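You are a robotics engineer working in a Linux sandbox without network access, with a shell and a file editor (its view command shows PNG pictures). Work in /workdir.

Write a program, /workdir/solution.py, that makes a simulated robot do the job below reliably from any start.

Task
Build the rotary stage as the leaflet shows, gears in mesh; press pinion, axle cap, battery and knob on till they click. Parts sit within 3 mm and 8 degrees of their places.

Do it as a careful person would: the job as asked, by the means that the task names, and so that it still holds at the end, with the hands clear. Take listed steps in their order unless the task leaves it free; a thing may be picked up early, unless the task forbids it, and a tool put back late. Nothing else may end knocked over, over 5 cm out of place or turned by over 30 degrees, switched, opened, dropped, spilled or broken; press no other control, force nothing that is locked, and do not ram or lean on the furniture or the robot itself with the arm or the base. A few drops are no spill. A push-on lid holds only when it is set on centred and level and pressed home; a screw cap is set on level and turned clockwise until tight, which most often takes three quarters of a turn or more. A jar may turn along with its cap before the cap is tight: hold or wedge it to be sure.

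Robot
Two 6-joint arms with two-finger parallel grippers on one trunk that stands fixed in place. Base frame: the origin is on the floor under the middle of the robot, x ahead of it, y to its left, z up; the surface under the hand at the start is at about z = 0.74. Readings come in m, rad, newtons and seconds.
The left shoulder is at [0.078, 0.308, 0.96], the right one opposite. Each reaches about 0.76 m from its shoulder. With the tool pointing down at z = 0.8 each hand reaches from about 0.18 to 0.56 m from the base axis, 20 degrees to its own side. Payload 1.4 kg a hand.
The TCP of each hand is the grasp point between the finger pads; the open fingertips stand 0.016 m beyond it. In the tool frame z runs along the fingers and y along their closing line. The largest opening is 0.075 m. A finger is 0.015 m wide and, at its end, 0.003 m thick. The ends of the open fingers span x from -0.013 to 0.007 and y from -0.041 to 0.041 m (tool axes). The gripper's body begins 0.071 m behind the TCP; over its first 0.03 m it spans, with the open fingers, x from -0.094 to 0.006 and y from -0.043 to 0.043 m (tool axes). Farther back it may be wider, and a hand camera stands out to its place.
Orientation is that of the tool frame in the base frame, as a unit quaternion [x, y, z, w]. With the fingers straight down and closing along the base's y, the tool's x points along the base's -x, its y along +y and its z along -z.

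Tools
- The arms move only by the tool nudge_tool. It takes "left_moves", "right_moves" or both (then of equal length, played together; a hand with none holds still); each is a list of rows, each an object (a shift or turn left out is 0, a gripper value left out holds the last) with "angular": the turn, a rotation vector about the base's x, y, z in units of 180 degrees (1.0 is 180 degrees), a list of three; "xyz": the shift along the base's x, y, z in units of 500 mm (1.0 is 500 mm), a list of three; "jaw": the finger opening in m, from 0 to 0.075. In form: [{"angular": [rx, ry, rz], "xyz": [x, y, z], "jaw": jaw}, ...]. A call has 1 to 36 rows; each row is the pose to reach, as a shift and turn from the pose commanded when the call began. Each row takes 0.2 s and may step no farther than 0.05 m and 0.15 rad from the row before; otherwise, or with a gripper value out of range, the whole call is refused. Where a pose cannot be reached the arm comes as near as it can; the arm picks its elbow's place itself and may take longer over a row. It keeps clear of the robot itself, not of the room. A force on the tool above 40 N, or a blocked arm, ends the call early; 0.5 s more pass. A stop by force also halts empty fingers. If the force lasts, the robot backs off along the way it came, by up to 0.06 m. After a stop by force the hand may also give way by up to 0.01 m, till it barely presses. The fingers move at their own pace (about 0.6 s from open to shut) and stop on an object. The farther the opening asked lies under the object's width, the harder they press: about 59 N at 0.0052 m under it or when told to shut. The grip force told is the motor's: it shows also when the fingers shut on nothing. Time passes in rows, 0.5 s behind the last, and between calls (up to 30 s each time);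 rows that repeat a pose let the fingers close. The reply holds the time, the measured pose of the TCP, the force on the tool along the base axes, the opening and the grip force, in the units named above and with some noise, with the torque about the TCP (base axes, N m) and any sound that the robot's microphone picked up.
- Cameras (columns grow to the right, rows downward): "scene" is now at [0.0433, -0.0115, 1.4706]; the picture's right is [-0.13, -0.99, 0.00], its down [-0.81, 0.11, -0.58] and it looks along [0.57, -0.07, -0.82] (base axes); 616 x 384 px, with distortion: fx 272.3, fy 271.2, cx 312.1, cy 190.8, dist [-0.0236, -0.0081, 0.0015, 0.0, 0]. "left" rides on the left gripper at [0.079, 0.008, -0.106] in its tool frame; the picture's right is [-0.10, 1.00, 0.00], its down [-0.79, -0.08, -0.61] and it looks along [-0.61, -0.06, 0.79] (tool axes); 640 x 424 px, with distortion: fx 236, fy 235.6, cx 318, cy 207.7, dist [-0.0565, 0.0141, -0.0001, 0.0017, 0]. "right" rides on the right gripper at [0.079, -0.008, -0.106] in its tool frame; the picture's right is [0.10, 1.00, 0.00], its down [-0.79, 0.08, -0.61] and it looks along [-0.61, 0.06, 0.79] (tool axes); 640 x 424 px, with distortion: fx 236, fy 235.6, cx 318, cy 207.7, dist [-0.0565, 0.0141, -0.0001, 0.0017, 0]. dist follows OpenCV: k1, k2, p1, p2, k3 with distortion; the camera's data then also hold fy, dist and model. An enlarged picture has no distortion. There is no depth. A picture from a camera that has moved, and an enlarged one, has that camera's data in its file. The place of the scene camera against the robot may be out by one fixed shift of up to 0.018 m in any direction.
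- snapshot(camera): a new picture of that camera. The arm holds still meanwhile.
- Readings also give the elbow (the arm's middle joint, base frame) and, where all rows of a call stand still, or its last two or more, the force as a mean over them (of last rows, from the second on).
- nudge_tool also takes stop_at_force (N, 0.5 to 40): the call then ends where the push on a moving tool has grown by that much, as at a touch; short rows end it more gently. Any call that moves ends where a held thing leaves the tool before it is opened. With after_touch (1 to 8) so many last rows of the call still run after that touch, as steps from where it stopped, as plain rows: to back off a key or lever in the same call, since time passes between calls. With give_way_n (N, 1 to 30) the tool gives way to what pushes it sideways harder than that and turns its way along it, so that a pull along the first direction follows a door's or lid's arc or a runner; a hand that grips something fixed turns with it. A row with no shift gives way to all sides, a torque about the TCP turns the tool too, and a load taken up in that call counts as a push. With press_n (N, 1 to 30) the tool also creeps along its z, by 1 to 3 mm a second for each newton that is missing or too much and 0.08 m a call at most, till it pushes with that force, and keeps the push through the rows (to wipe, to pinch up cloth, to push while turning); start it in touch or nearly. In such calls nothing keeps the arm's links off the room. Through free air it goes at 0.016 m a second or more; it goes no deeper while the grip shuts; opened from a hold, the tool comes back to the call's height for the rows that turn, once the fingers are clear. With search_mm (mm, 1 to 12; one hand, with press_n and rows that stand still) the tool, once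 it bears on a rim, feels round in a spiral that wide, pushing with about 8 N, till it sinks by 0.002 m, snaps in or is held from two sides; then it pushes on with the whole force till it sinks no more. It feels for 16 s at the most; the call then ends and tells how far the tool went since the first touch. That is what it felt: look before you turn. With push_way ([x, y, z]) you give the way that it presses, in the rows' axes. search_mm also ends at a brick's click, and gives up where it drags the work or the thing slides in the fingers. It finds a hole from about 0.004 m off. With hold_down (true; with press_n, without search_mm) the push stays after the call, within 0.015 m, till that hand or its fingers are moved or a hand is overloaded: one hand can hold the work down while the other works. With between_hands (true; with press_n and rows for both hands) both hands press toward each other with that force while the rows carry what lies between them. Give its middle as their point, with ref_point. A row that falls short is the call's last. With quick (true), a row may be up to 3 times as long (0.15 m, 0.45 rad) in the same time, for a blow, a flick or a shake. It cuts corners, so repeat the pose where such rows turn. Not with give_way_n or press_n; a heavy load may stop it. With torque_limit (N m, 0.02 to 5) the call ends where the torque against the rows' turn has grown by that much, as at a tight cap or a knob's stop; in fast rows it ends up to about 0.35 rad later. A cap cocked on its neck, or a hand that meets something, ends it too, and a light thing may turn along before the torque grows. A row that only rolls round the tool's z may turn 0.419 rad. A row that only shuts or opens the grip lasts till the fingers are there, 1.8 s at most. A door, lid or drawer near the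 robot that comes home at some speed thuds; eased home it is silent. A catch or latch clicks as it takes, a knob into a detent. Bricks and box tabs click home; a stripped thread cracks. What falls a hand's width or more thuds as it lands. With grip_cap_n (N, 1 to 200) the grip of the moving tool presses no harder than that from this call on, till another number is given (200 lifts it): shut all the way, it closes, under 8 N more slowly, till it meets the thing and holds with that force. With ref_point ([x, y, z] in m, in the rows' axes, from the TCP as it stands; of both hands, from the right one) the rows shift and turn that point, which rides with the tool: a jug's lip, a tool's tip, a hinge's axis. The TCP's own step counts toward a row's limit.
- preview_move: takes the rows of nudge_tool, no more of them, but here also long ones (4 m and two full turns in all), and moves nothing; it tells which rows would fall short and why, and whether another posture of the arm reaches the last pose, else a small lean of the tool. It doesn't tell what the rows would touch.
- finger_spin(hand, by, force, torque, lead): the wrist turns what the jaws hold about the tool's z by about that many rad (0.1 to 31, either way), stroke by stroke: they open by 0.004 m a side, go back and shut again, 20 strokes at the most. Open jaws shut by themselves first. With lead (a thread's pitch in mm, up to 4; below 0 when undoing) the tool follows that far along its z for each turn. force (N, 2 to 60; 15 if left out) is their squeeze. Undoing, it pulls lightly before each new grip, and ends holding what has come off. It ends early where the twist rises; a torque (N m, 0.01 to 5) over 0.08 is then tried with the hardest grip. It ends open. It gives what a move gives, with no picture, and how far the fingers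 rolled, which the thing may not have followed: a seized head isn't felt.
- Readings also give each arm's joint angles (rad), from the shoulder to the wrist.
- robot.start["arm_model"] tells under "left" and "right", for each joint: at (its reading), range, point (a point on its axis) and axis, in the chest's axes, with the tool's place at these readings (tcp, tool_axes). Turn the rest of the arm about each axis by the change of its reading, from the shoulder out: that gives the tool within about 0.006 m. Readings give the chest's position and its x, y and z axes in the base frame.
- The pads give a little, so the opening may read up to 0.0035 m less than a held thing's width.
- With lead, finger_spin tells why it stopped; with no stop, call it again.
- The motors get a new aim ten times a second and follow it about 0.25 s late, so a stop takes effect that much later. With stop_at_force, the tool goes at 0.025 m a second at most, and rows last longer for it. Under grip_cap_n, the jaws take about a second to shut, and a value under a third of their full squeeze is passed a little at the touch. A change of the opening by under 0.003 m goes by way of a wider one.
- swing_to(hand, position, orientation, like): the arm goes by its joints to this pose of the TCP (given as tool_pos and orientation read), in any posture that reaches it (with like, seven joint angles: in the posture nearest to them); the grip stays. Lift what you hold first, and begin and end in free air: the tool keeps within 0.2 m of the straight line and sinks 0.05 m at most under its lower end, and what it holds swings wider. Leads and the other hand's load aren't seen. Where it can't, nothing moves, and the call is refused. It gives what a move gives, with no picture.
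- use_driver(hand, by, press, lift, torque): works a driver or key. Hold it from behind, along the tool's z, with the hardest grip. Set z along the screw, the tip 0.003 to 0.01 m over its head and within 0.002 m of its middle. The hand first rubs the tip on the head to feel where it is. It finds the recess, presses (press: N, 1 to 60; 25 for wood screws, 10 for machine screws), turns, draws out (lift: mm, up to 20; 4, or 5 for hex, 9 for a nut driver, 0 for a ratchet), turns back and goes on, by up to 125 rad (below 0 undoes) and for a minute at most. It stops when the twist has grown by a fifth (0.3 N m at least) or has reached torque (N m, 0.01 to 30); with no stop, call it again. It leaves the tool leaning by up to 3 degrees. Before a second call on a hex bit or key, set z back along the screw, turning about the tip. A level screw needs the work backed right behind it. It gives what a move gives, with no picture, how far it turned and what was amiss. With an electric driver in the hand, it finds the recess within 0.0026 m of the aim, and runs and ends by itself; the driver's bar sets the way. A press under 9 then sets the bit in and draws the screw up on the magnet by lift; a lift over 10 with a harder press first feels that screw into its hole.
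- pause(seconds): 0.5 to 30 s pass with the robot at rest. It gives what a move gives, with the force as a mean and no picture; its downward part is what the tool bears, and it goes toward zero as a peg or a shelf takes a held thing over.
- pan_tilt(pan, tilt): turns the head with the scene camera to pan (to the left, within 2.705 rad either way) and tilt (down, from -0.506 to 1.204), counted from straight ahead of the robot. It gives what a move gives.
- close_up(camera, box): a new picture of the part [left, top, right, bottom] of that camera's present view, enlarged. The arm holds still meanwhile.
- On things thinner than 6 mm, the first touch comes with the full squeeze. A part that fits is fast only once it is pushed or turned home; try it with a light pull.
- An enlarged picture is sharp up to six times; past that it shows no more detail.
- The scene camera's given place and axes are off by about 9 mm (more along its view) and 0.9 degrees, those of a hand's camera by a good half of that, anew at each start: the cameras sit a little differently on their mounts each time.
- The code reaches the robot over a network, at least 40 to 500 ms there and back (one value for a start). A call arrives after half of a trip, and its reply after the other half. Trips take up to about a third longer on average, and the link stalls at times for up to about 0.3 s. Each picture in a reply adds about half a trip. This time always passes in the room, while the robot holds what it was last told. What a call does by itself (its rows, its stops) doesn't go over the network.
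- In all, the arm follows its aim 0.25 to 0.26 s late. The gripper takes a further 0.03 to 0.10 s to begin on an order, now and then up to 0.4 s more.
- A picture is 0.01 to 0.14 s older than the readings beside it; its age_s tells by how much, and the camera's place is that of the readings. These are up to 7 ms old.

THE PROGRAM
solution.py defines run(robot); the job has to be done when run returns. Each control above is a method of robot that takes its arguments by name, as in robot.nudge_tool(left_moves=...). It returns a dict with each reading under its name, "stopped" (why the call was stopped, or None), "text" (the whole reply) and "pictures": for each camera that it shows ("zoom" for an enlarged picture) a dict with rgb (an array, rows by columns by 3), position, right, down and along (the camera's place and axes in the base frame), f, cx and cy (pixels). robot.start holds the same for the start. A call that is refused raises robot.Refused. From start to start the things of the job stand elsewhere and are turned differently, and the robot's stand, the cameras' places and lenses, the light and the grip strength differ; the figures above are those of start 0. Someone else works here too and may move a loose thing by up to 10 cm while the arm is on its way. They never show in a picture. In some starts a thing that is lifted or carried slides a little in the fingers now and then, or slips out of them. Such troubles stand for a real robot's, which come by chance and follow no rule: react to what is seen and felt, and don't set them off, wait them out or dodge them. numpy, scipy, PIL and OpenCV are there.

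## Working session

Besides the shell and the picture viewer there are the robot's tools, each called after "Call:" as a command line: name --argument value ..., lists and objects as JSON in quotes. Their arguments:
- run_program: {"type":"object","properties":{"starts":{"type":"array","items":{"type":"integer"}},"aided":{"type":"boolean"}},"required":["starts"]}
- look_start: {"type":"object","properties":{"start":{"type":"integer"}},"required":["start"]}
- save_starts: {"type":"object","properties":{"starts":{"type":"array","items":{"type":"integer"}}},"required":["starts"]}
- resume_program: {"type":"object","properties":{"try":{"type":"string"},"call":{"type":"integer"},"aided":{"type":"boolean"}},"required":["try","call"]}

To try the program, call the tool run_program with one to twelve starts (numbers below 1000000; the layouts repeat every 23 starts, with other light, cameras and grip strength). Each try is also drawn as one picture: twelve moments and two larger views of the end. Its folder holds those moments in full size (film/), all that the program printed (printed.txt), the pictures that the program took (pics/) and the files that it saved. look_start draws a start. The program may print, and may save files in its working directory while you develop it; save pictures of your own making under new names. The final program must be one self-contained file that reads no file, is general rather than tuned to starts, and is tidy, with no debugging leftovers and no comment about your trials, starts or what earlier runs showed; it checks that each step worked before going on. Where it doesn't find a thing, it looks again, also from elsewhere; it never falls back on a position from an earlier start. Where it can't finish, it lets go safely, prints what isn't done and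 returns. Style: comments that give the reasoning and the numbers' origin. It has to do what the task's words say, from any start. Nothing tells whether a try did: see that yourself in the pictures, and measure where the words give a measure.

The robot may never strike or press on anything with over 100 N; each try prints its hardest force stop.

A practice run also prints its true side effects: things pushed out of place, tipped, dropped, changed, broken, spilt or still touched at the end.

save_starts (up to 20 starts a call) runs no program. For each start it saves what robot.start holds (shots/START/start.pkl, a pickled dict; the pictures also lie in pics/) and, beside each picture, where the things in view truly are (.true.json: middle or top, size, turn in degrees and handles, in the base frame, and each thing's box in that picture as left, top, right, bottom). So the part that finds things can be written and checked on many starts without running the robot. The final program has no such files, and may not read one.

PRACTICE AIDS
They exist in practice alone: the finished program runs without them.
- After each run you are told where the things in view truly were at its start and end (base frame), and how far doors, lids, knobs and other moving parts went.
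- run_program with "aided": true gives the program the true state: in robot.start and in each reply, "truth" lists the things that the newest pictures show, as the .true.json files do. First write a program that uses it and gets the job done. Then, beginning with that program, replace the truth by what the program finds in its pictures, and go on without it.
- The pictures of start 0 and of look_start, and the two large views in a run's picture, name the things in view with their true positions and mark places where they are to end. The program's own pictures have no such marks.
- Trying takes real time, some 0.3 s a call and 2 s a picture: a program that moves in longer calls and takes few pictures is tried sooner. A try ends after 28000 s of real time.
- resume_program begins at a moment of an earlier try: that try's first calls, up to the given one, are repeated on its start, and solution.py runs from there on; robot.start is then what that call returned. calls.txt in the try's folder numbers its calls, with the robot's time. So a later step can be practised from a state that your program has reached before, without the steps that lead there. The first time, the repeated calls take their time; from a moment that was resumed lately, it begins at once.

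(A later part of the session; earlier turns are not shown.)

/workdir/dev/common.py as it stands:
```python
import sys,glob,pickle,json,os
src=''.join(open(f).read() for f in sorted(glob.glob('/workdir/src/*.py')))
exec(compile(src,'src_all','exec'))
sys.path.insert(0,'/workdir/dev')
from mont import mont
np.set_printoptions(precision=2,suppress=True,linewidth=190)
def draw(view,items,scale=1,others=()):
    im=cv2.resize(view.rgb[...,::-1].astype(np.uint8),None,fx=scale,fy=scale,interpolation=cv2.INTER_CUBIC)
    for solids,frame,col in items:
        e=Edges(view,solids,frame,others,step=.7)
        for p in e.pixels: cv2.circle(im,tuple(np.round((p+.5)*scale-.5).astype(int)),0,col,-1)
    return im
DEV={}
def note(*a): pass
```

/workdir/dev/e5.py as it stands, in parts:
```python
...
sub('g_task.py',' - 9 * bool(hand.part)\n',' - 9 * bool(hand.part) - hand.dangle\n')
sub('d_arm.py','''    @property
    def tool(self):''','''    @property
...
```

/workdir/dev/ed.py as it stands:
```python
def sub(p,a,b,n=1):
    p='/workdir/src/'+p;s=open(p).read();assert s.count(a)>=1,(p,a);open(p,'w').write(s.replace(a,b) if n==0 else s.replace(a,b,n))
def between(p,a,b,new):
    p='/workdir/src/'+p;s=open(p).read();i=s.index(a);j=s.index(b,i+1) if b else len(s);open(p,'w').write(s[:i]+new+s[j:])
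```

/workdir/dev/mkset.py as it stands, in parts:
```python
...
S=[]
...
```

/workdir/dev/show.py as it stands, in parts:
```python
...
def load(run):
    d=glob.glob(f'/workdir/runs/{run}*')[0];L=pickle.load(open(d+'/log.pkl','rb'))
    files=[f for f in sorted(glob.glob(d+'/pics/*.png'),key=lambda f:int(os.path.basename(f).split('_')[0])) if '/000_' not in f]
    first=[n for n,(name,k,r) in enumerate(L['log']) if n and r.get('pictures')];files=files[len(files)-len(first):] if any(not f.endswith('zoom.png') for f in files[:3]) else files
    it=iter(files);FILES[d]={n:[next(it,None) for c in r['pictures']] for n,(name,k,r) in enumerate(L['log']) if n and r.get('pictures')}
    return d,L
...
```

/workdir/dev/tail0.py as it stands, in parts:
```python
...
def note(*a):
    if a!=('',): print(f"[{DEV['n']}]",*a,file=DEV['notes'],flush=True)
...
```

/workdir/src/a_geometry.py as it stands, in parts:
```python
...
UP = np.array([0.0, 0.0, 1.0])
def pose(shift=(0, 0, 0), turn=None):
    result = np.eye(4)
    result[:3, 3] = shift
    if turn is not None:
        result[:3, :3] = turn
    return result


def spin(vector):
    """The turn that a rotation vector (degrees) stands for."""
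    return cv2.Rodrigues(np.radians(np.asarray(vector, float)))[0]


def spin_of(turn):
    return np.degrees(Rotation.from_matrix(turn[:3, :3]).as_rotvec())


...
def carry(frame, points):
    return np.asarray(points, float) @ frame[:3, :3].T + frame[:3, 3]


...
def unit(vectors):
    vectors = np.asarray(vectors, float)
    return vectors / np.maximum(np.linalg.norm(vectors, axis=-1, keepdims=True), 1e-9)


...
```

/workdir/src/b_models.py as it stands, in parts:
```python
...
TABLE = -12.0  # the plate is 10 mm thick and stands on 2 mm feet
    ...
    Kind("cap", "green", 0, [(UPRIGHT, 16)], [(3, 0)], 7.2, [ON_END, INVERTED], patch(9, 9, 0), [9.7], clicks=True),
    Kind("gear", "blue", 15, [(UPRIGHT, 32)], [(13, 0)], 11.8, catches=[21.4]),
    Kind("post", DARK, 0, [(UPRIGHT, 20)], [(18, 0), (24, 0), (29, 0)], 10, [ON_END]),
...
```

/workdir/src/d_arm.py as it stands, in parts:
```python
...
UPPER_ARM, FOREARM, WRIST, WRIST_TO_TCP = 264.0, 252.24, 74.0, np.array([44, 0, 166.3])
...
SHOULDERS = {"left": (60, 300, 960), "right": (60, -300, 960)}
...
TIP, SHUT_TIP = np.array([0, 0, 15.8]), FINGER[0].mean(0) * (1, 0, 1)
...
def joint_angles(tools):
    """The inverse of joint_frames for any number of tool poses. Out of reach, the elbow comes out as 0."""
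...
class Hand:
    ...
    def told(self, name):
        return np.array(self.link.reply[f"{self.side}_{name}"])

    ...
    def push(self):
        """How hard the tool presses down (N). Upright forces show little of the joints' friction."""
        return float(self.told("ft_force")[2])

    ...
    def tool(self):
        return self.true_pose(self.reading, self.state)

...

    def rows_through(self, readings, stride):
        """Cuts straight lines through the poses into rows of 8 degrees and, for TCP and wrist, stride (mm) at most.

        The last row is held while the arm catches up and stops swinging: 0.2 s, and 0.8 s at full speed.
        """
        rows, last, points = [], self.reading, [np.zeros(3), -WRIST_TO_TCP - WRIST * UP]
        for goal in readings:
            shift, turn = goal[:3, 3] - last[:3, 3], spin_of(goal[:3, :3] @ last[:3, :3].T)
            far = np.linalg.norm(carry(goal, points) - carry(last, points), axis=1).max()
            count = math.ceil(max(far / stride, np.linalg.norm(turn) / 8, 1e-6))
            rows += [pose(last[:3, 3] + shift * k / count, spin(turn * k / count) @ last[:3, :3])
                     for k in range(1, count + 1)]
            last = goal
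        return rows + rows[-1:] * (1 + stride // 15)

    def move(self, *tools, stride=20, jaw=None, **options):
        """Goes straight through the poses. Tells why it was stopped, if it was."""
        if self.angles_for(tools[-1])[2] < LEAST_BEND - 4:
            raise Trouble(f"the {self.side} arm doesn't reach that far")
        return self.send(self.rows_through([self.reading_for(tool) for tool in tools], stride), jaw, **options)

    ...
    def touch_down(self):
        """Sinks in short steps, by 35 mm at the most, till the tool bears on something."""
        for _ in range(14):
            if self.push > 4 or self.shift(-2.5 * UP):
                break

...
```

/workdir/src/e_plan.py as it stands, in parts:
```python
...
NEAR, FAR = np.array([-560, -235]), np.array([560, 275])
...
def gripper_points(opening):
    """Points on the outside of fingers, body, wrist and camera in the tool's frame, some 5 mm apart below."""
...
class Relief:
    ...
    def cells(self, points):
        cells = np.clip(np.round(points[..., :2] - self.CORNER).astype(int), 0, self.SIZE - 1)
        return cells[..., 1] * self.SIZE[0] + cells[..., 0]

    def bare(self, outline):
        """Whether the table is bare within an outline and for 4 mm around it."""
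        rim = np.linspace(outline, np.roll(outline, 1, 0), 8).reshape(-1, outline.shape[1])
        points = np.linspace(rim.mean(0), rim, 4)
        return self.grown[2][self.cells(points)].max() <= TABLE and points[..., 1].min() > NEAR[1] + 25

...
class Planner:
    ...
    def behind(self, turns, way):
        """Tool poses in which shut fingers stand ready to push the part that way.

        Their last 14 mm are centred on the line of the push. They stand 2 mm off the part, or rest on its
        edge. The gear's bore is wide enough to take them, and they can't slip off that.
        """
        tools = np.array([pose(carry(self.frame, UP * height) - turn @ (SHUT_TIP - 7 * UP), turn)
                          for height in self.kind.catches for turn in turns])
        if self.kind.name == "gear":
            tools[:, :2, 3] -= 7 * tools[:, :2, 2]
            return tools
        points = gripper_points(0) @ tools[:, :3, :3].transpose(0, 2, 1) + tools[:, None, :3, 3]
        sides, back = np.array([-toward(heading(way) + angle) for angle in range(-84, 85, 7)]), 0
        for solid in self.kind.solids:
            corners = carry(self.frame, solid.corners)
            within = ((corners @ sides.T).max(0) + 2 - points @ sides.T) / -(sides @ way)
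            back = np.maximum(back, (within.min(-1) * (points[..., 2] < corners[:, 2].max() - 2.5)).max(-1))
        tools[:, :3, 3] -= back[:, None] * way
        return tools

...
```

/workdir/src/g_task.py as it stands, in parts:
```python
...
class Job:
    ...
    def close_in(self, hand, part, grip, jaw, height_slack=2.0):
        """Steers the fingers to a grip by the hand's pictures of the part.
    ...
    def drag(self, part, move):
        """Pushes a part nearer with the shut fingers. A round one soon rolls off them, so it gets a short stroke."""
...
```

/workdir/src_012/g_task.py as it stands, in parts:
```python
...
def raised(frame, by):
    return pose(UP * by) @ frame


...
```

```bash
cd /workdir; for s in 90 81 74; do echo == $s; grep -v "survey\|base \[\|taught" runs/030_start$s/notes.txt | cut -c1-170; done; grep "survey" runs/030_start90/notes.txt | tail -6
```

```text
== 90
[30] pinion left tilt 52 width 0 cost 15.9 goal [ 45.4 -21.   -0. ] grip [-15.1  -2.4  21. ] angles [-21.   83.1  25.3  16.4  -1.   89.3]
[35]   locate pinion 0.96 moved [-1.5  0.8 -5.3] yaw -6.3 lean 0
[37]   locate pinion 0.94 moved [0.4 0.2 0.1] yaw -6.3 lean 0
[39]   locate pinion 0.94 moved [ 0.8  0.4 -0.1] yaw -6.3 lean 0
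[39]   miss [0.  0.3 0.3] push 2.2
[40]   dragged [-5.6  2.3  1.7] [1.2 0.9 1.5]
[48] pinion right tilt 52 width 0 cost 6.8 goal [ 94.3 -11.8  -0. ] grip [-20.4  -0.8  21. ] angles [ 18.9  74.2  44.6   6.5   2.9 -84.9]
[51]   locate pinion 0.95 moved [ 2.3 -1.2 -1.4] yaw 9.7 lean 0
[53]   locate pinion 0.87 moved [-0.3 -0.1  0.5] yaw 9.7 lean 0
[55]   locate pinion 0.70 moved [-1.4  2.  -0.6] yaw 9.6 lean 0
[55]   miss [ 0.8  0.4 -3.7] push 3.9
[57]   locate pinion 0.70 moved [-1.4  1.8 -0.3] yaw 9.5 lean 0
[57]   miss [ 1.   0.4 -3.7] push 4.4
[59]   locate pinion 0.70 moved [-2.9  2.7 -0.4] yaw 9.5 lean 0
[59]   miss [ 0.6  0.7 -3.8] push 4.1
[60]   dragged [4.  2.4 2. ] [-3.8  3.6  4.2]
[68] pinion right tilt 50 width 34.8 cost 5.3 goal [62.5 -2.2 24. ] lean 0 angles [13.1 76.9 28.9 26.9 24.9 26. ]
[71]   locate pinion 0.94 moved [-2.3  0.4  1.7] yaw 10.8 lean 0
[73]   locate pinion 0.94 moved [-1.9 -0.5  0.4] yaw 10.8 lean 0
[75]   locate pinion 0.87 moved [-0.3  0.5 -0.1] yaw 10.6 lean 1
[75]   miss [ 0.7  0.2 -0.3] push 1.7
[76]   gripped 33.8 58.2
[79]   load 0.85 slid [-0.4 -0.   0.4] turn [-0.  -0.7 -0. ] views 1
[96] battery right tilt 30 width 0 cost 4.7 goal [  2.9 -34.9  -0. ] grip [-3.6 15.4 28.5] angles [-6.3 55.1 61.1 31.1  0.1  3.7]
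[99]   locate battery 1.00 moved [ 1.3 -0.1  0.6] yaw -5.1 lean 2
[101]   locate battery 0.84 moved [-0.4 -0.3  0.2] yaw -4.9 lean 1
[103]   locate battery 0.98 moved [-0.   0.5  0.3] yaw -4.8 lean 1
[103]   miss [0.5 0.6 1.2] push 0.4
[104]   dragged [ 4.6 -0.7 -0.5] [ 0.   3.  -0.6]
[111] battery right tilt 27 width 21 cost 0.5 goal [-28. -74.   0.] lean 0 angles [ -2.8  61.   46.5  69.7 -27.6 -87.6]
[113]   locate battery 0.99 moved [ 2.3 -3.2  1.9] yaw -3.1 lean 0
[115]   locate battery 0.98 moved [ 1.2  0.4 -0.1] yaw -3.1 lean 0
[117]   locate battery 0.93 moved [ 0.6 -0.3  0.6] yaw -3.3 lean 2
[117]   miss [-0.8 -0.1  0.8] push 0.5
[118]   gripped 20.0 58.1
[121]   load 0.90 slid [0.5 0.  0.8] turn [-0.3 -0.1 -0.1] views 1
== 81
[30] gear left tilt 58 width 0 cost 7.5 goal [ -0.7 -65.   -0. ] grip [-12.8  -4.3  26.1] angles [-28.9  83.2  30.3   9.8   2.5 -87.7]
[35]   locate gear 0.95 moved [ 1.2 -2.4  5. ] yaw -5.3 lean 1
[37]   locate gear 0.97 moved [-0.2 -0.1  0.2] yaw -5.4 lean 1
[39]   locate gear 0.95 moved [ 2.4  0.2 -0.5] yaw -5.6 lean 1
[39]   miss [-0.6 -0.8 -5.8] push 2.7
[41]   locate gear 0.95 moved [ 2.3  1.  -0.2] yaw -5.6 lean 1
[41]   miss [-0.4 -0.9 -5.1] push 5.2
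[43]   locate gear 0.96 moved [ 1.9 -1.2 -0.7] yaw -5.6 lean 0
[43]   miss [-1.3 -0.7 -5.8] push 4.2
[43] TROUBLE the left arm falls short of the gear 
[50] gear right tilt 52 width 0 cost 8.0 goal [-107.9   21.3   -0. ] grip [ -4.7 -11.6  26.8] angles [ 19.1  81.8  27.2  17.7   5.4 -87.6]
[53]   locate gear 0.95 moved [ 2.3 -3.1  0.8] yaw -6.0 lean 0
[55]   locate gear 0.95 moved [ 0.2 -0.3  0.1] yaw -6.0 lean 1
[57]   locate gear 0.94 moved [-1.6  0.4 -1.1] yaw -5.8 lean 0
[57]   miss [-5.2  1.7 -9.2] push 2.9
[59]   locate gear 0.94 moved [-1.1  0.1 -0.9] yaw -5.8 lean 0
[59]   miss [-5.9  0.8 -9. ] push 5.3
[61]   locate gear 0.95 moved [-0.4  0.1 -0.8] yaw -6.2 lean 0
[61]   miss [-3.1  0.3 -6.6] push 7.0
[61] TROUBLE the right arm falls short of the gear 
[68] gear left tilt 58 width 0 cost 8.1 goal [ -0.9 -65.   -0. ] grip [-12.9  -3.8  26.1] angles [-20.7  85.4  25.5  12.5  -4.7  87.8]
[71]   locate gear 0.97 moved [-0.6  2.1  4.8] yaw 8.9 lean 0
[73]   locate gear 0.95 moved [-0.1  0.8  0.3] yaw 9.0 lean 0
[75]   locate gear 0.94 moved [ 1.4  0.7 -0.5] yaw 9.0 lean 0
[75]   miss [ 0.6 -0.1 -5.3] push 2.8
[77]   locate gear 0.94 moved [ 1.6 -0.  -0.3] yaw 9.0 lean 0
[77]   miss [ 0.6  0.1 -5.4] push 4.7
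[79]   locate gear 0.94 moved [ 2.5  0.7 -0.6] yaw 8.9 lean 0
[79]   miss [ 0.4  0.1 -5.7] push 4.7
[79] TROUBLE the left arm falls short of the gear 
[86] gear right tilt 52 width 0 cost 8.7 goal [-93.1  18.9  -0. ] grip [ -5.1 -11.4  26.8] angles [27.3 82.1 26.7 17.9 -1.2 87.2]
[89]   locate gear 0.95 moved [-3.2 -1.2  3.5] yaw 8.3 lean 0
[91]   locate gear 0.94 moved [-3.   1.1  0.8] yaw 8.6 lean 0
[93]   locate gear 0.95 moved [-0.3  0.  -0.7] yaw 8.5 lean 0
[93]   miss [ 4.6  0.5 -7.4] push 2.8
[95]   locate gear 0.95 moved [ 0.7 -0.8 -0.8] yaw 8.5 lean 0
[95]   miss [ 5.3  0.4 -7.4] push 2.0
[97]   locate gear 0.95 moved [ 0.5 -0.8 -0.9] yaw 8.6 lean 0
[97]   miss [ 3.9  0.4 -6.7] push 7.1
[97] TROUBLE the right arm falls short of the gear 
== 74
[30] battery right tilt 64 width 0 cost 131.4 goal [ 219.  -109.8   -0. ] grip [54.8 10.5 25.5] angles [  3.5  88.2  25.    7.4  -0.3 -87.8]
[33]   locate battery 0.91 moved [ 5.4  3.6 -3.5] yaw 148.4 lean 1
[33] battery right tilt 58 width 0 cost 137.4 goal [-47.6 -44.3  -0. ] grip [ -9.5 -16.1  26.3] angles [ -3.6  87.4  22.2  17.2   5.4 -84.3]
[35]   locate battery 1.00 moved [-2.1 -0.3  0.2] yaw 149.9 lean 2
[37]   locate battery 0.92 moved [ 0.5  2.2 -0.2] yaw 150.7 lean 0
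[39]   locate battery 0.29 moved [ -5.9 -11.2  -0.7] yaw 152.2 lean 0
[39] TROUBLE the right camera doesn't show the battery where it was 
[46] battery right tilt 64 width 0 cost 131.4 goal [ 219.  -109.8   -0. ] grip [54.8 10.5 25.5] angles [  3.5  88.2  25.    7.4  -0.3 -87.8]
[49]   locate battery 0.92 moved [ 5.   2.8 -3.9] yaw 148.3 lean 1
[51]   locate battery 0.93 moved [-1.7  2.   0.8] yaw 150.2 lean 0
[53]   locate battery 0.73 moved [ 1.9  1.5 -0.9] yaw 150.7 lean 1
[53]   miss [ 1.1 -1.4 -2.3] push 2.1
[56]   dragged [ 3.6 -0.5 -1.1] [-3.3  4.4  5.9]
[64] battery right tilt 38 width 0 cost 6.2 goal [ -55.9 -111.8   -0. ] grip [  1.2 -13.4  28.8] angles [-20.7  68.8  46.2  31.7   2.6 -99.6]
[66]   locate battery 0.89 moved [ 5.6 -2.5 -1.7] yaw 150.8 lean 1
[68]   locate battery 0.88 moved [ 0.6 -0.4  0.6] yaw 151.2 lean 1
[70]   locate battery 0.86 moved [0.  0.4 0.1] yaw 151.3 lean 0
[70]   miss [-0.5  0.   0.4] push 1.0
[72]   dragged [ 3.3 -2.6  0. ] [-0.4  5.4  2.2]
[80] battery right tilt 27 width 21 cost 0.7 goal [-28. -74.   0.] lean 0 angles [-17.4  60.4  48.6  64.4  25.1  67.3]
[83]   locate battery 0.93 moved [-0.8 -0.7  0.4] yaw 140.5 lean 0
[85]   locate battery 0.86 moved [ 1.1  0.2 -0.2] yaw 140.4 lean 0
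[87]   locate battery 0.86 moved [ 0.7 -0.1  0.3] yaw 140.3 lean 0
[87]   miss [-1.1  0.6  0.3] push 0.3
[88]   gripped 20.3 52.7
[91]   load 0.77 slid [-0.3 -0.   0.6] turn [ 0.   0.4 -0.1] views 1
[8]   survey bush [-284.5  -90.6  -12.3] yaw 0 lean 0
[8]   survey cap [ 216.3 -162.5  -12.2] yaw 0 lean 0
[8]   survey motor [293.9 -38.3 -11.9] yaw 77 lean 0
[48]   survey pinion [ 49.6 135.4 -12.1] yaw 10 lean 0
[68]   survey pinion [ 93.  134.3 -12.1] yaw 11 lean 0
[111]   survey battery [364.1 -10.4 -12.1] yaw -3 lean 0
```

```bash
cd /workdir; grep -n "def drag" -A22 src_028/g_task.py; grep -n "def best_drag" -A32 src_028/e_plan.py; grep -n '"gear", "blue"' src_028/b_models.py; grep -B8 -A3 "dragged" runs/029_start81/notes.txt | cut -c1-170 | head -40
```

```text
220:    def drag(self, part, move):
221-        """Draws a part nearer with the shut fingertips."""
222-        hand = move.hand
223-        self.close_in(hand, part, raised(move.grip, 10), 0, height_slack=5)
224-        start = hand.tool
225-        hand.touch_down()
226-        note("  touched", hand.told("ft_force"), (hand.tool - part.frame @ move.grip)[:3, 3])  #DBG
227-        start[2, 3] = hand.tool[2, 3]
228-        # Friction makes the arm fall 10 mm behind. A leaning finger that slides down an edge makes up for that.
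229-        path = [*move.goal[:-1], move.goal[-1] + (0 if part.kind.behind else 10) * unit(move.goal[-1])]
230-        hand.move(hand.tool, *(pose(shift) @ start for shift in path), stride=4, press_n=4, push_way=[0, 0, -1])
231-        note("  dragged", hand.told("ft_force"), (hand.tool - start)[:3, 3] - move.goal[-1])  #DBG
232-        hand.shift(UP * (30 + 3 * hand.push), stride=10)
233-
234-    # Fitting
235-
236-    def sight(self, hand, seat, learn):
237-        """The held part's pose in the base's frame, and whether a picture bears it out."""
238-        hand.check_grip()
239-        if hand.part.kind.name == "platter":
240-            return self.sight_from_head(hand)
241-        view = hand.look([seat[:3, 3], seat[:3, 3] * (1, 1, 0)], 85)
242-        seen = hand.find_base(view, self.things(hand.part), seat[:3, 3], learn)
173:    def best_drag(self, hand, stops, move):
174-        """The move given, or a better one in which shut fingertips draw the part over bare table.
175-
176-        Rolled on its side, the hand reaches 35 mm farther. Paths grow in steps of 15 mm toward the
177-        shoulder or across.
178-        """
179-        outward = heading((self.frame - hand.shoulder)[:3, 3])
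180-        turns = [tool_turn(outward + yaw, tilt, roll) for yaw in (0, 25, -25) for tilt in (30, 38, 45, 52, 58)
181-                 for roll in (0, 90, -90, 105, -105)]
182-        points = carry(self.frame, self.kind.catches)
183-        tools = np.array([pose(point - turn @ SHUT_TIP, turn) for point in points for turn in turns])
184-        # From behind a part, a finger only draws it across the side that it touches.
185-        pulls = np.repeat(unit((self.frame[:3, 3] - points) * (1, 1, 0)), len(turns), 0)
186-        steps = np.array([(1, 0, 0), (1, 1, 0), (1, -1, 0), (0, 1, 0), (0, -1, 0)]) @ spin(-UP * outward) * -15
187-        outline, shut = carry(self.frame, self.kind.corners[:self.kind.solids[0].count]), np.zeros(1)
188-        paths, seen = [([np.zeros(3)], self.effort(hand, tools, shut))], set()
189-        for path, costs in paths:
190-            spent = DRAG + costs.min() + np.linalg.norm(np.diff(path, axis=0), axis=1).sum() / 80
191-            if spent > move.cost:
192-                continue
193-            total = spent + self.best(self.stop(pose(path[-1]) @ self.frame), stops).cost
194-            if total < move.cost and len(path) > 1:
195-                move = Move(total, hand, inverse(self.frame) @ tools[costs.argmin()], 0, path[1:])
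196-            for step in steps:
197-                shift = path[-1] + step
198-                if tuple(shift.round(1)) in seen or np.linalg.norm(shift) > 250 or not self.relief.bare(outline + shift):
199-                    continue
200-                onward = np.maximum(costs + IMPOSSIBLE * self.kind.behind * (pulls @ unit(step) < 0.6), self.effort(hand, pose(shift) @ tools, shut))
201-                if onward.min() < IMPOSSIBLE:
202-                    seen.add(tuple(shift.round(1)))
203-                    paths.append((path + [shift], onward))
204-        return move
205-
118:    Kind("gear", "blue", 15, [(UPRIGHT, 32)], [(13, 0)], 11.8, catches=[(0, 0, 19)]),
[202]   inspect cap 1.00 70.0 [0.3 0.1 0.5] [ 0.1  0.4 -0. ]
[202]       truth-est [-0.3 -0.2  0. ] tilt 0 yaw 88.0
[209] gear right tilt 52 width 0 cost 6.7 goal [-26.6 -70.1   0. ] 5 angles [  19.7   78.8   35.1   12.8    5.3 -102.8]
[212]   locate gear 0.94 moved [ 2.5 -6.5 -4.4] yaw -6.0 lean 0
[214]   locate gear 0.95 moved [-0.2  0.2  0.8] yaw -6.1 lean 0
[216]   locate gear 0.95 moved [-1.7  0.5  0.9] yaw -6.0 lean 0
[216]   miss [-1.   0.9  2.3] push -1.3
[222]   touched [-5.4 -2.8  4.9] [3.7 5.6 4.6]
[224]   dragged [4.  1.7 6.4] [ 4.8  9.7 -4.2]
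[232]   survey gear [173.5  50.9 -12.4] yaw -6 lean 0
[232] gear right tilt 38 width 32 cost 1.0 goal [ 0.  0. 24.] lean 0 angles [24.  68.1 38.7 33.7  1.6 -0.8]
[235]   locate gear 0.95 moved [ 1.4 -3.4 -0.3] yaw -6.5 lean 0
```

```bash
cd /workdir/dev; cat show.py | head -30; python3 show.py 030_start74 4 420 35 37 39 49 51 53 66 70
```

```text
"""show.py RUN cols width n... : pictures of calls with the best fit drawn (green good, red not)"""
from common import *
def load(run):
    d=glob.glob(f'/workdir/runs/{run}*')[0];L=pickle.load(open(d+'/log.pkl','rb'))
    files=[f for f in sorted(glob.glob(d+'/pics/*.png'),key=lambda f:int(os.path.basename(f).split('_')[0])) if '/000_' not in f]
    first=[n for n,(name,k,r) in enumerate(L['log']) if n and r.get('pictures')];files=files[len(files)-len(first):] if any(not f.endswith('zoom.png') for f in files[:3]) else files
    it=iter(files);FILES[d]={n:[next(it,None) for c in r['pictures']] for n,(name,k,r) in enumerate(L['log']) if n and r.get('pictures')}
    return d,L
FILES={}
def view_of(d,n):
    f=FILES[d][n][0];j=json.load(open(f[:-4]+'.json'));j['rgb']=cv2.imread(f)[...,::-1].copy();return j
def overlay(d,L,n,gamma=.8,scale=2):
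    j=view_of(d,n);v=View(j);im=cv2.resize((255*(j['rgb'][...,::-1]/255.)**gamma).astype(np.uint8),None,fx=scale,fy=scale,interpolation=cv2.INTER_CUBIC)
    F=[f for f in L['fits'] if f['n']==n];txt=str(n)
    for kind in {f['kind'] for f in F}:
        f=max([f for f in F if f['kind']==kind],key=lambda f:f['share']);txt+=f" {kind} {f['share']:.2f}"
        for p,g in zip(v.pixels(f['pts']),f['good']): cv2.circle(im,tuple(np.round((p+.5)*scale-.5).astype(int)),2,(0,255,0) if g else (255,0,255),-1)
    cv2.putText(im,txt,(8,40),0,1.4,(0,0,255),3);return im
if __name__=='__main__':
    d,L=load(sys.argv[1]);mont([overlay(d,L,int(n)) for n in sys.argv[4:]],'/workdir/pics/m.png',int(sys.argv[2]),int(sys.argv[3]))
```

View /workdir/pics/m.png

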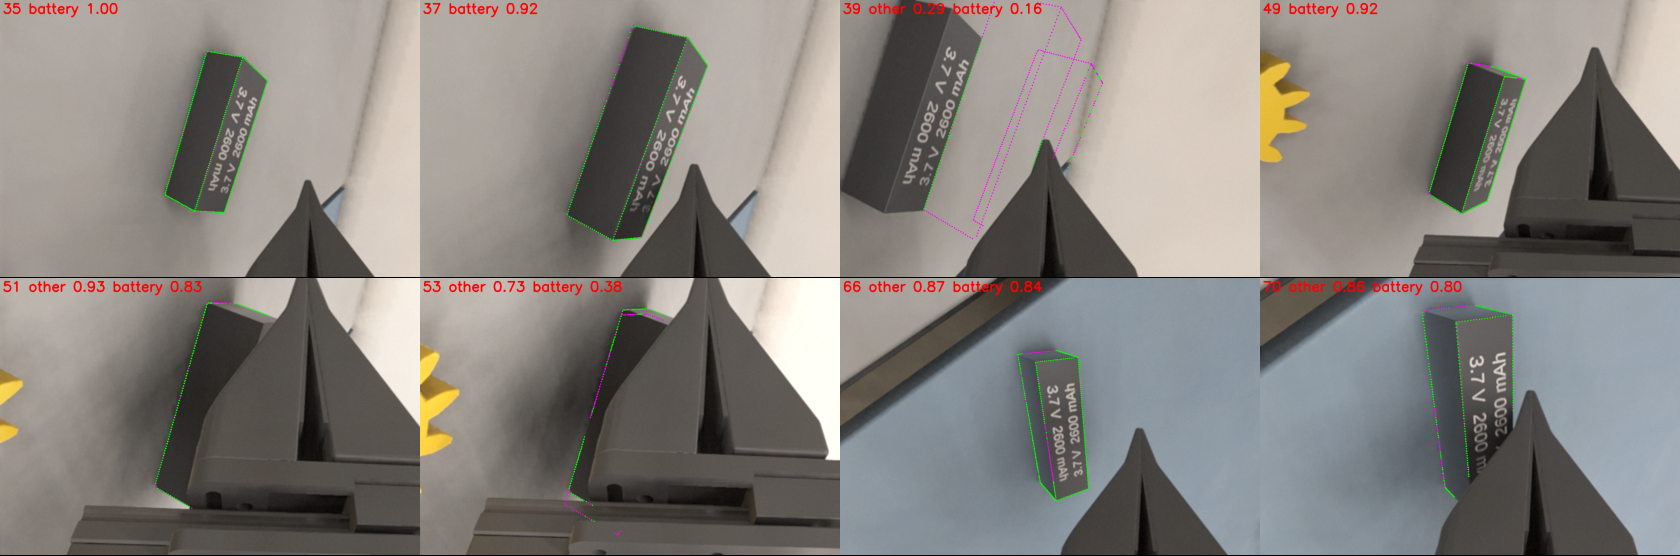

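```bash
cd /workdir/dev; python3 - <<'EOF'
from show import *
np.set_printoptions(precision=1,suppress=True,linewidth=200)
d,L=load('030_start74')
for n in range(34,42):
    name,k,r=L['log'][n]
    if name=='nudge_tool':
        rows=k.get('right_moves');print(n,len(rows),'last',np.array(rows[-1]['xyz'])*500,np.array(rows[-1]['angular'])*180,'pos',np.array(r['right_tool_pos'])*1e3,'J',np.degrees(r['right_joint angles']),r['right_ft_force'],r['stopped'],[x for x in r if 'reach' in x])
    else:
        p=r['pictures']['zoom'];print(n,name,np.array(p['position'])*1e3,p.get('age_s'),[ (np.array(t['centre'])*1e3,t['yaw'],t['tilt']) for t in r['truth'] if 'battery' in t['name']])
EOF
```

```text
34 8 last [ -8.  -71.4  -0.4] [ 0.1  5.3 -0.7] pos [ 771.4 -287.9  786. ] J [-3.8 80.5  0.  40.9  4.6 84.6 84.9] [-1.3, 0.8, 1.5] None []
35 close_up [ 675.4 -214.3  840.4] 0.046 [(array([ 747., -264.,  752.]), 60.0, 0)]
36 4 last [  0.    4.4 -27.1] [-0.4  0.2  2. ] pos [ 771.1 -283.   756.8] J [-3.7 86.1  0.  35.9  4.4 83.3 83.4] [-1.4, -0.2, 2.4] None []
37 close_up [ 672.7 -212.4  810.9] 0.022 [(array([ 747., -264.,  752.]), 60.0, 0)]
38 4 last [ 2.8 -0.9 -9.6] [0.2 0.1 0.8] pos [ 768.5 -282.   730.2] J [-3.8 93.1  0.  25.7 10.1 82.5 82.9] [7.6, -0.1, -4.6] None []
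39 close_up [ 674.7 -213.1  797. ] 0.048 [(array([ 747., -264.,  752.]), 60.0, 0)]
40 20 last [-342.8 -262.3  220.6] [-25.5  35.6  12.7] pos [ 433.  -542.8  962.2] J [-37.1  29.4   0.   72.1  58.9  85.4  25.3] [-2.3, 1.8, -2.9] None []
41 12 last [-181.4   19.5   41.3] [ 3.8 14.3  9. ] pos [ 253.6 -524.4 1004.9] J [-50.9  10.4   0.   87.   77.4  87.5   1.5] [1.0, -0.3, -0.1] None []
```

```bash
cd /workdir/dev; cat > cmd.py <<'EOF'
from show import *
np.set_printoptions(precision=1,suppress=True,linewidth=200)
d,L=load(sys.argv[1]);side=sys.argv[2];a,b=map(int,sys.argv[3:5])
def rd(r): return pose(1000*np.array(r[side+'_tool_pos']),Rotation.from_quat(r[side+'_orientation']).as_matrix())
c=rd(L['log'][0][2]);S=pose(np.negative(SHOULDERS[side]))
for n,(name,k,r) in enumerate(L['log']):
    if name=='nudge_tool' and k.get(side+'_moves'):
        row=k[side+'_moves'][-1];c=pose(c[:3,3]+500*np.array(row['xyz']),spin(180*np.array(row['angular']))@c[:3,:3])
        if a<=n<=b: print(n,len(k[side+'_moves']),'cmd-read',(c-rd(r))[:3,3],spin_of(c[:3,:3]@rd(r)[:3,:3].T),'cmdJ',joint_angles(S@c),'readJ',joint_angles(S@rd(r)),r[side+'_ft_force'],round(r['t'],1))
EOF
python3 cmd.py 030_start74 right 30 60
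```

```text
31 20 cmd-read [ 0.7  1.6 -1.1] [ 0.1 -0.4 -0.1] cmdJ [  9.6  70.1  32.2  31.6   0.1 -77.6] readJ [  9.5  70.1  31.7  32.5   0.2 -77.3] [-4.8, -0.8, 0.1] 81.2
32 9 cmd-read [ 1.4  1.1 -0.8] [ 0.4 -0.5 -0.1] cmdJ [  3.3  82.7  27.8   9.7   0.2 -88. ] readJ [  3.2  82.2  28.3  10.4   0.3 -87.6] [-4.2, 0.5, 2.2] 83.6
34 8 cmd-read [ 1.4  3.2 -4.2] [-0.2 -0.3  0.3] cmdJ [ -3.5  81.7  25.8  18.3   5.5 -84.7] readJ [ -3.8  80.5  26.9  18.5   5.5 -84.9] [-1.3, 0.8, 1.5] 87.6
36 4 cmd-read [ 1.8  2.7 -2. ] [-0.  -0.2  0.4] cmdJ [ -3.5  87.3  20.1  18.6   6.8 -83.2] readJ [ -3.7  86.   22.3  18.    6.7 -83.3] [-1.4, -0.2, 2.4] 90.0
38 4 cmd-read [ 7.1  0.8 15. ] [-0.2 -2.6  0.3] cmdJ [ -3.8  92.5  11.6  22.2   7.9 -82.7] readJ [ -3.8  93.4  11.2  24.2   7.7 -82.9] [7.6, -0.1, -4.6] 91.5
40 20 cmd-read [-0.1 -0.7  3.6] [-0.3  0.1  0. ] cmdJ [-37.1  29.3  57.6  73.4   4.3 -25.1] readJ [-37.2  29.3  58.5  72.5   4.5 -25.2] [-2.3, 1.8, -2.9] 96.6
41 12 cmd-read [-2.2  0.5  2.2] [-0.2  0.4 -0. ] cmdJ [-50.8  10.1  73.   91.7   2.1  -1.4] readJ [-50.9  10.3  73.2  91.2   2.6  -1.4] [1.0, -0.3, -0.1] 99.6
47 20 cmd-read [ 1.7 -1.9 -0.3] [ 0.1 -0.4 -0.3] cmdJ [-11.   57.8  43.4  34.4   0.4 -64.6] readJ [-10.9  57.6  43.5  35.    0.4 -64.4] [-1.1, -0.3, 0.2] 118.8
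48 12 cmd-read [ 0.1  1.2 -3. ] [ 0.1 -0.  -0.3] cmdJ [  3.6  80.8  30.7   9.1  -0.3 -87.8] readJ [  3.4  80.4  30.9   9.4   0.1 -87.4] [-0.3, -0.9, 1.4] 121.7
50 5 cmd-read [ 0.5  0.9 -1.5] [ 0.1 -0.3 -0.4] cmdJ [  3.6  88.6  22.7   8.8  -2.3 -89. ] readJ [  3.5  88.3  22.9   9.2  -1.9 -88.7] [0.4, -0.5, 1.5] 124.2
52 4 cmd-read [ 0.6  1.4 -2.8] [ 0.2 -0.1  0.3] cmdJ [  3.3  91.6  18.7   9.5  -0.4 -87.9] readJ [  3.3  90.5  20.4   9.   -0.7 -87.9] [-2.7, 0.1, 2.1] 125.8
54 20 cmd-read [-3.4 -2.6 -5.7] [-0.6  1.6 -0.3] cmdJ [ -5.8  77.4  50.   -7.3   8.2 -83.8] readJ [ -5.6  77.6  49.8  -8.8   8.7 -84.5] [5.1, 1.7, -1.1] 130.6
55 20 cmd-read [-4.4 -2.  -7.1] [-0.2  1.7 -0.5] cmdJ [-16.1  72.2  62.1 -12.8  17.9 -78.9] readJ [-16.   72.3  61.7 -14.3  18.6 -79.3] [-1.1, 0.3, 0.0] 135.2
56 12 cmd-read [-4.4 -1.6 -8.4] [ 0.1  2.  -0.3] cmdJ [-22.2  71.   64.7 -13.   23.4 -75.7] readJ [-22.   70.8  64.9 -15.1  23.9 -76.2] [3.6, -0.5, -1.1] 138.1
57 5 cmd-read [ 0.  -0.4  2.4] [-0.1  0.2 -0.1] cmdJ [-22.2  66.   66.8 -10.2  23.4 -75.7] readJ [-22.2  66.5  66.8 -10.7  23.6 -75.8] [3.7, -0.8, -2.3] 139.7
58 20 cmd-read [-0.8 -0.8 -0.3] [-0.1  0.3 -0. ] cmdJ [-50.6   9.1  77.   88.8  -0.7  -2.1] readJ [-50.6   9.   77.1  88.7  -0.4  -2.2] [-1.4, 1.2, -1.0] 144.3
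59 1 cmd-read [-0.8 -0.7 -0.3] [-0.1  0.3 -0. ] cmdJ [-50.6   9.1  77.   88.8  -0.7  -2.1] readJ [-50.6   9.   77.1  88.7  -0.4  -2.2] [-2.0, 1.1, -1.8] 145.1
```

```bash
cd /workdir/dev; cat > /tmp/e2.py <<'EOF'
from ed import *
between('e_plan.py','''        Their last 14 mm are centred''','''        points = gripper_points(0) @''','''        Their last 14 mm are centred on the line of the push. They stand 2 mm off the part, or rest on its
        edge. The gear is too wide to reach behind, but steady enough to be drawn by a fingertip in its bore.
        """
        if self.kind.name == "gear":
            return np.array([pose(carry(self.frame, UP * self.kind.catches[0]) - turn @ SHUT_TIP, turn) for turn in turns])
        tools = np.array([pose(carry(self.frame, UP * height) - turn @ (SHUT_TIP - 7 * UP), turn)
                          for height in self.kind.catches for turn in turns])
''')
sub('b_models.py','catches=[21.4]','catches=[19]')
between('g_task.py','    def drag(self','    # Fitting','''    def drag(self, part, move):
        """Pushes a part nearer with the shut fingers, going on for the 6 to 10 mm by which they fall behind."""
        hand, way, length = move.hand, unit(move.goal), np.linalg.norm(move.goal)
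        if part.kind.name == "gear":
            self.close_in(hand, part, raised(move.grip, 10), 0, height_slack=5)
            goal = pose((length + 10) * way) @ hand.tool
            hand.touch_down()
            goal[2, 3] = hand.tool[2, 3]
            hand.move(hand.tool, goal, stride=4, press_n=4, push_way=[0, 0, -1])
        else:
            # A round part soon rolls off the fingers, so it only gets a short stroke.
            self.close_in(hand, part, move.grip, 0, height_slack=4)
            length = length if part.kind.name == "battery" else min(length, 45)
            hand.move(pose((length + 6) * way) @ part.frame @ move.grip, stride=5)
        note("  dragged", hand.told("ft_force"))  #DBG
        hand.shift(UP * (30 + 3 * max(0, hand.push)), stride=10)

''')
between('d_arm.py','    def rows_through(self','            rows += [pose(last','''    def rows_through(self, readings, stride):
        """Cuts straight lines through the poses into rows of 8 degrees and, for TCP and wrist, stride (mm) at most.

        Near full stretch the elbow turns fast, and is held to a degree for every 4 mm of stride. The last
        row is held while the arm catches up and stops swinging: 0.2 s, and 0.8 s at full speed.
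        """
        rows, last, points = [], self.reading, [np.zeros(3), -WRIST_TO_TCP - WRIST * UP]
        for goal in readings:
            shift, turn = goal[:3, 3] - last[:3, 3], spin_of(goal[:3, :3] @ last[:3, :3].T)
            far = np.linalg.norm(carry(goal, points) - carry(last, points), axis=1).max()
            bend = np.ptp(joint_angles(pose(np.negative(SHOULDERS[self.side])) @ np.array([last, goal]))[:, 2])
            count = math.ceil(max(far / stride, 4 * bend / stride, np.linalg.norm(turn) / 8, 1e-6))
''')
sub('e_plan.py','''        return self.grown[2][self.cells(points)].max() <= TABLE and points[..., 1].min() > NEAR[1] + 25''','''        within = np.all(points[..., :2] > NEAR + 25) and np.all(points[..., :2] < FAR)
        return within and self.grown[2][self.cells(points)].max() <= TABLE''')
EOF
python3 - < /tmp/e2.py; (python3 plan_test.py 21 13 12 5 3 15 6 7 8 9 11 > /tmp/p1.txt 2>&1 &  python3 plan_test.py 18 0 10 1 2 4 14 16 17 19 20 22 > /tmp/p2.txt 2>&1; wait); cat /tmp/p1.txt /tmp/p2.txt; cd ..; dev/build.sh
```

```text
21 12s pinion r52:99.0(e19,28)DRAG35 l45:11.7(e24,45)DRAG80 l50:3.9 | gear r53:5.8(e21,60) | battery r30:4.8DRAG35 r27:0.6
13 4s pinion r50:4.2
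12 4s idler r46:3.0 | gear r52:6.7DRAG80 r42:1.2
5 3s battery r52:6.9DRAG155 r27:0.5
3 3s battery r38:6.1DRAG50 r46:1.5
15 3s battery l30:4.4DRAG50 l0:0.0
6 2s 
7 1s 
8 3s motor l27:3.9 l27:0.5
9 1s 
11 1s 
18 2s idler r46:2.7 | post r50:2.6
0 2s platter l58:5.0 l33:0.7
10 2s platter l58:5.6 l46:1.4
1 2s 
2 4s battery r38:5.6DRAG125 r0:0.0
4 1s 
14 2s 
16 3s idler l42:5.1(e21,78)
17 1s 
19 2s 
20 1s 
22 1s 
2033 solution.py
```

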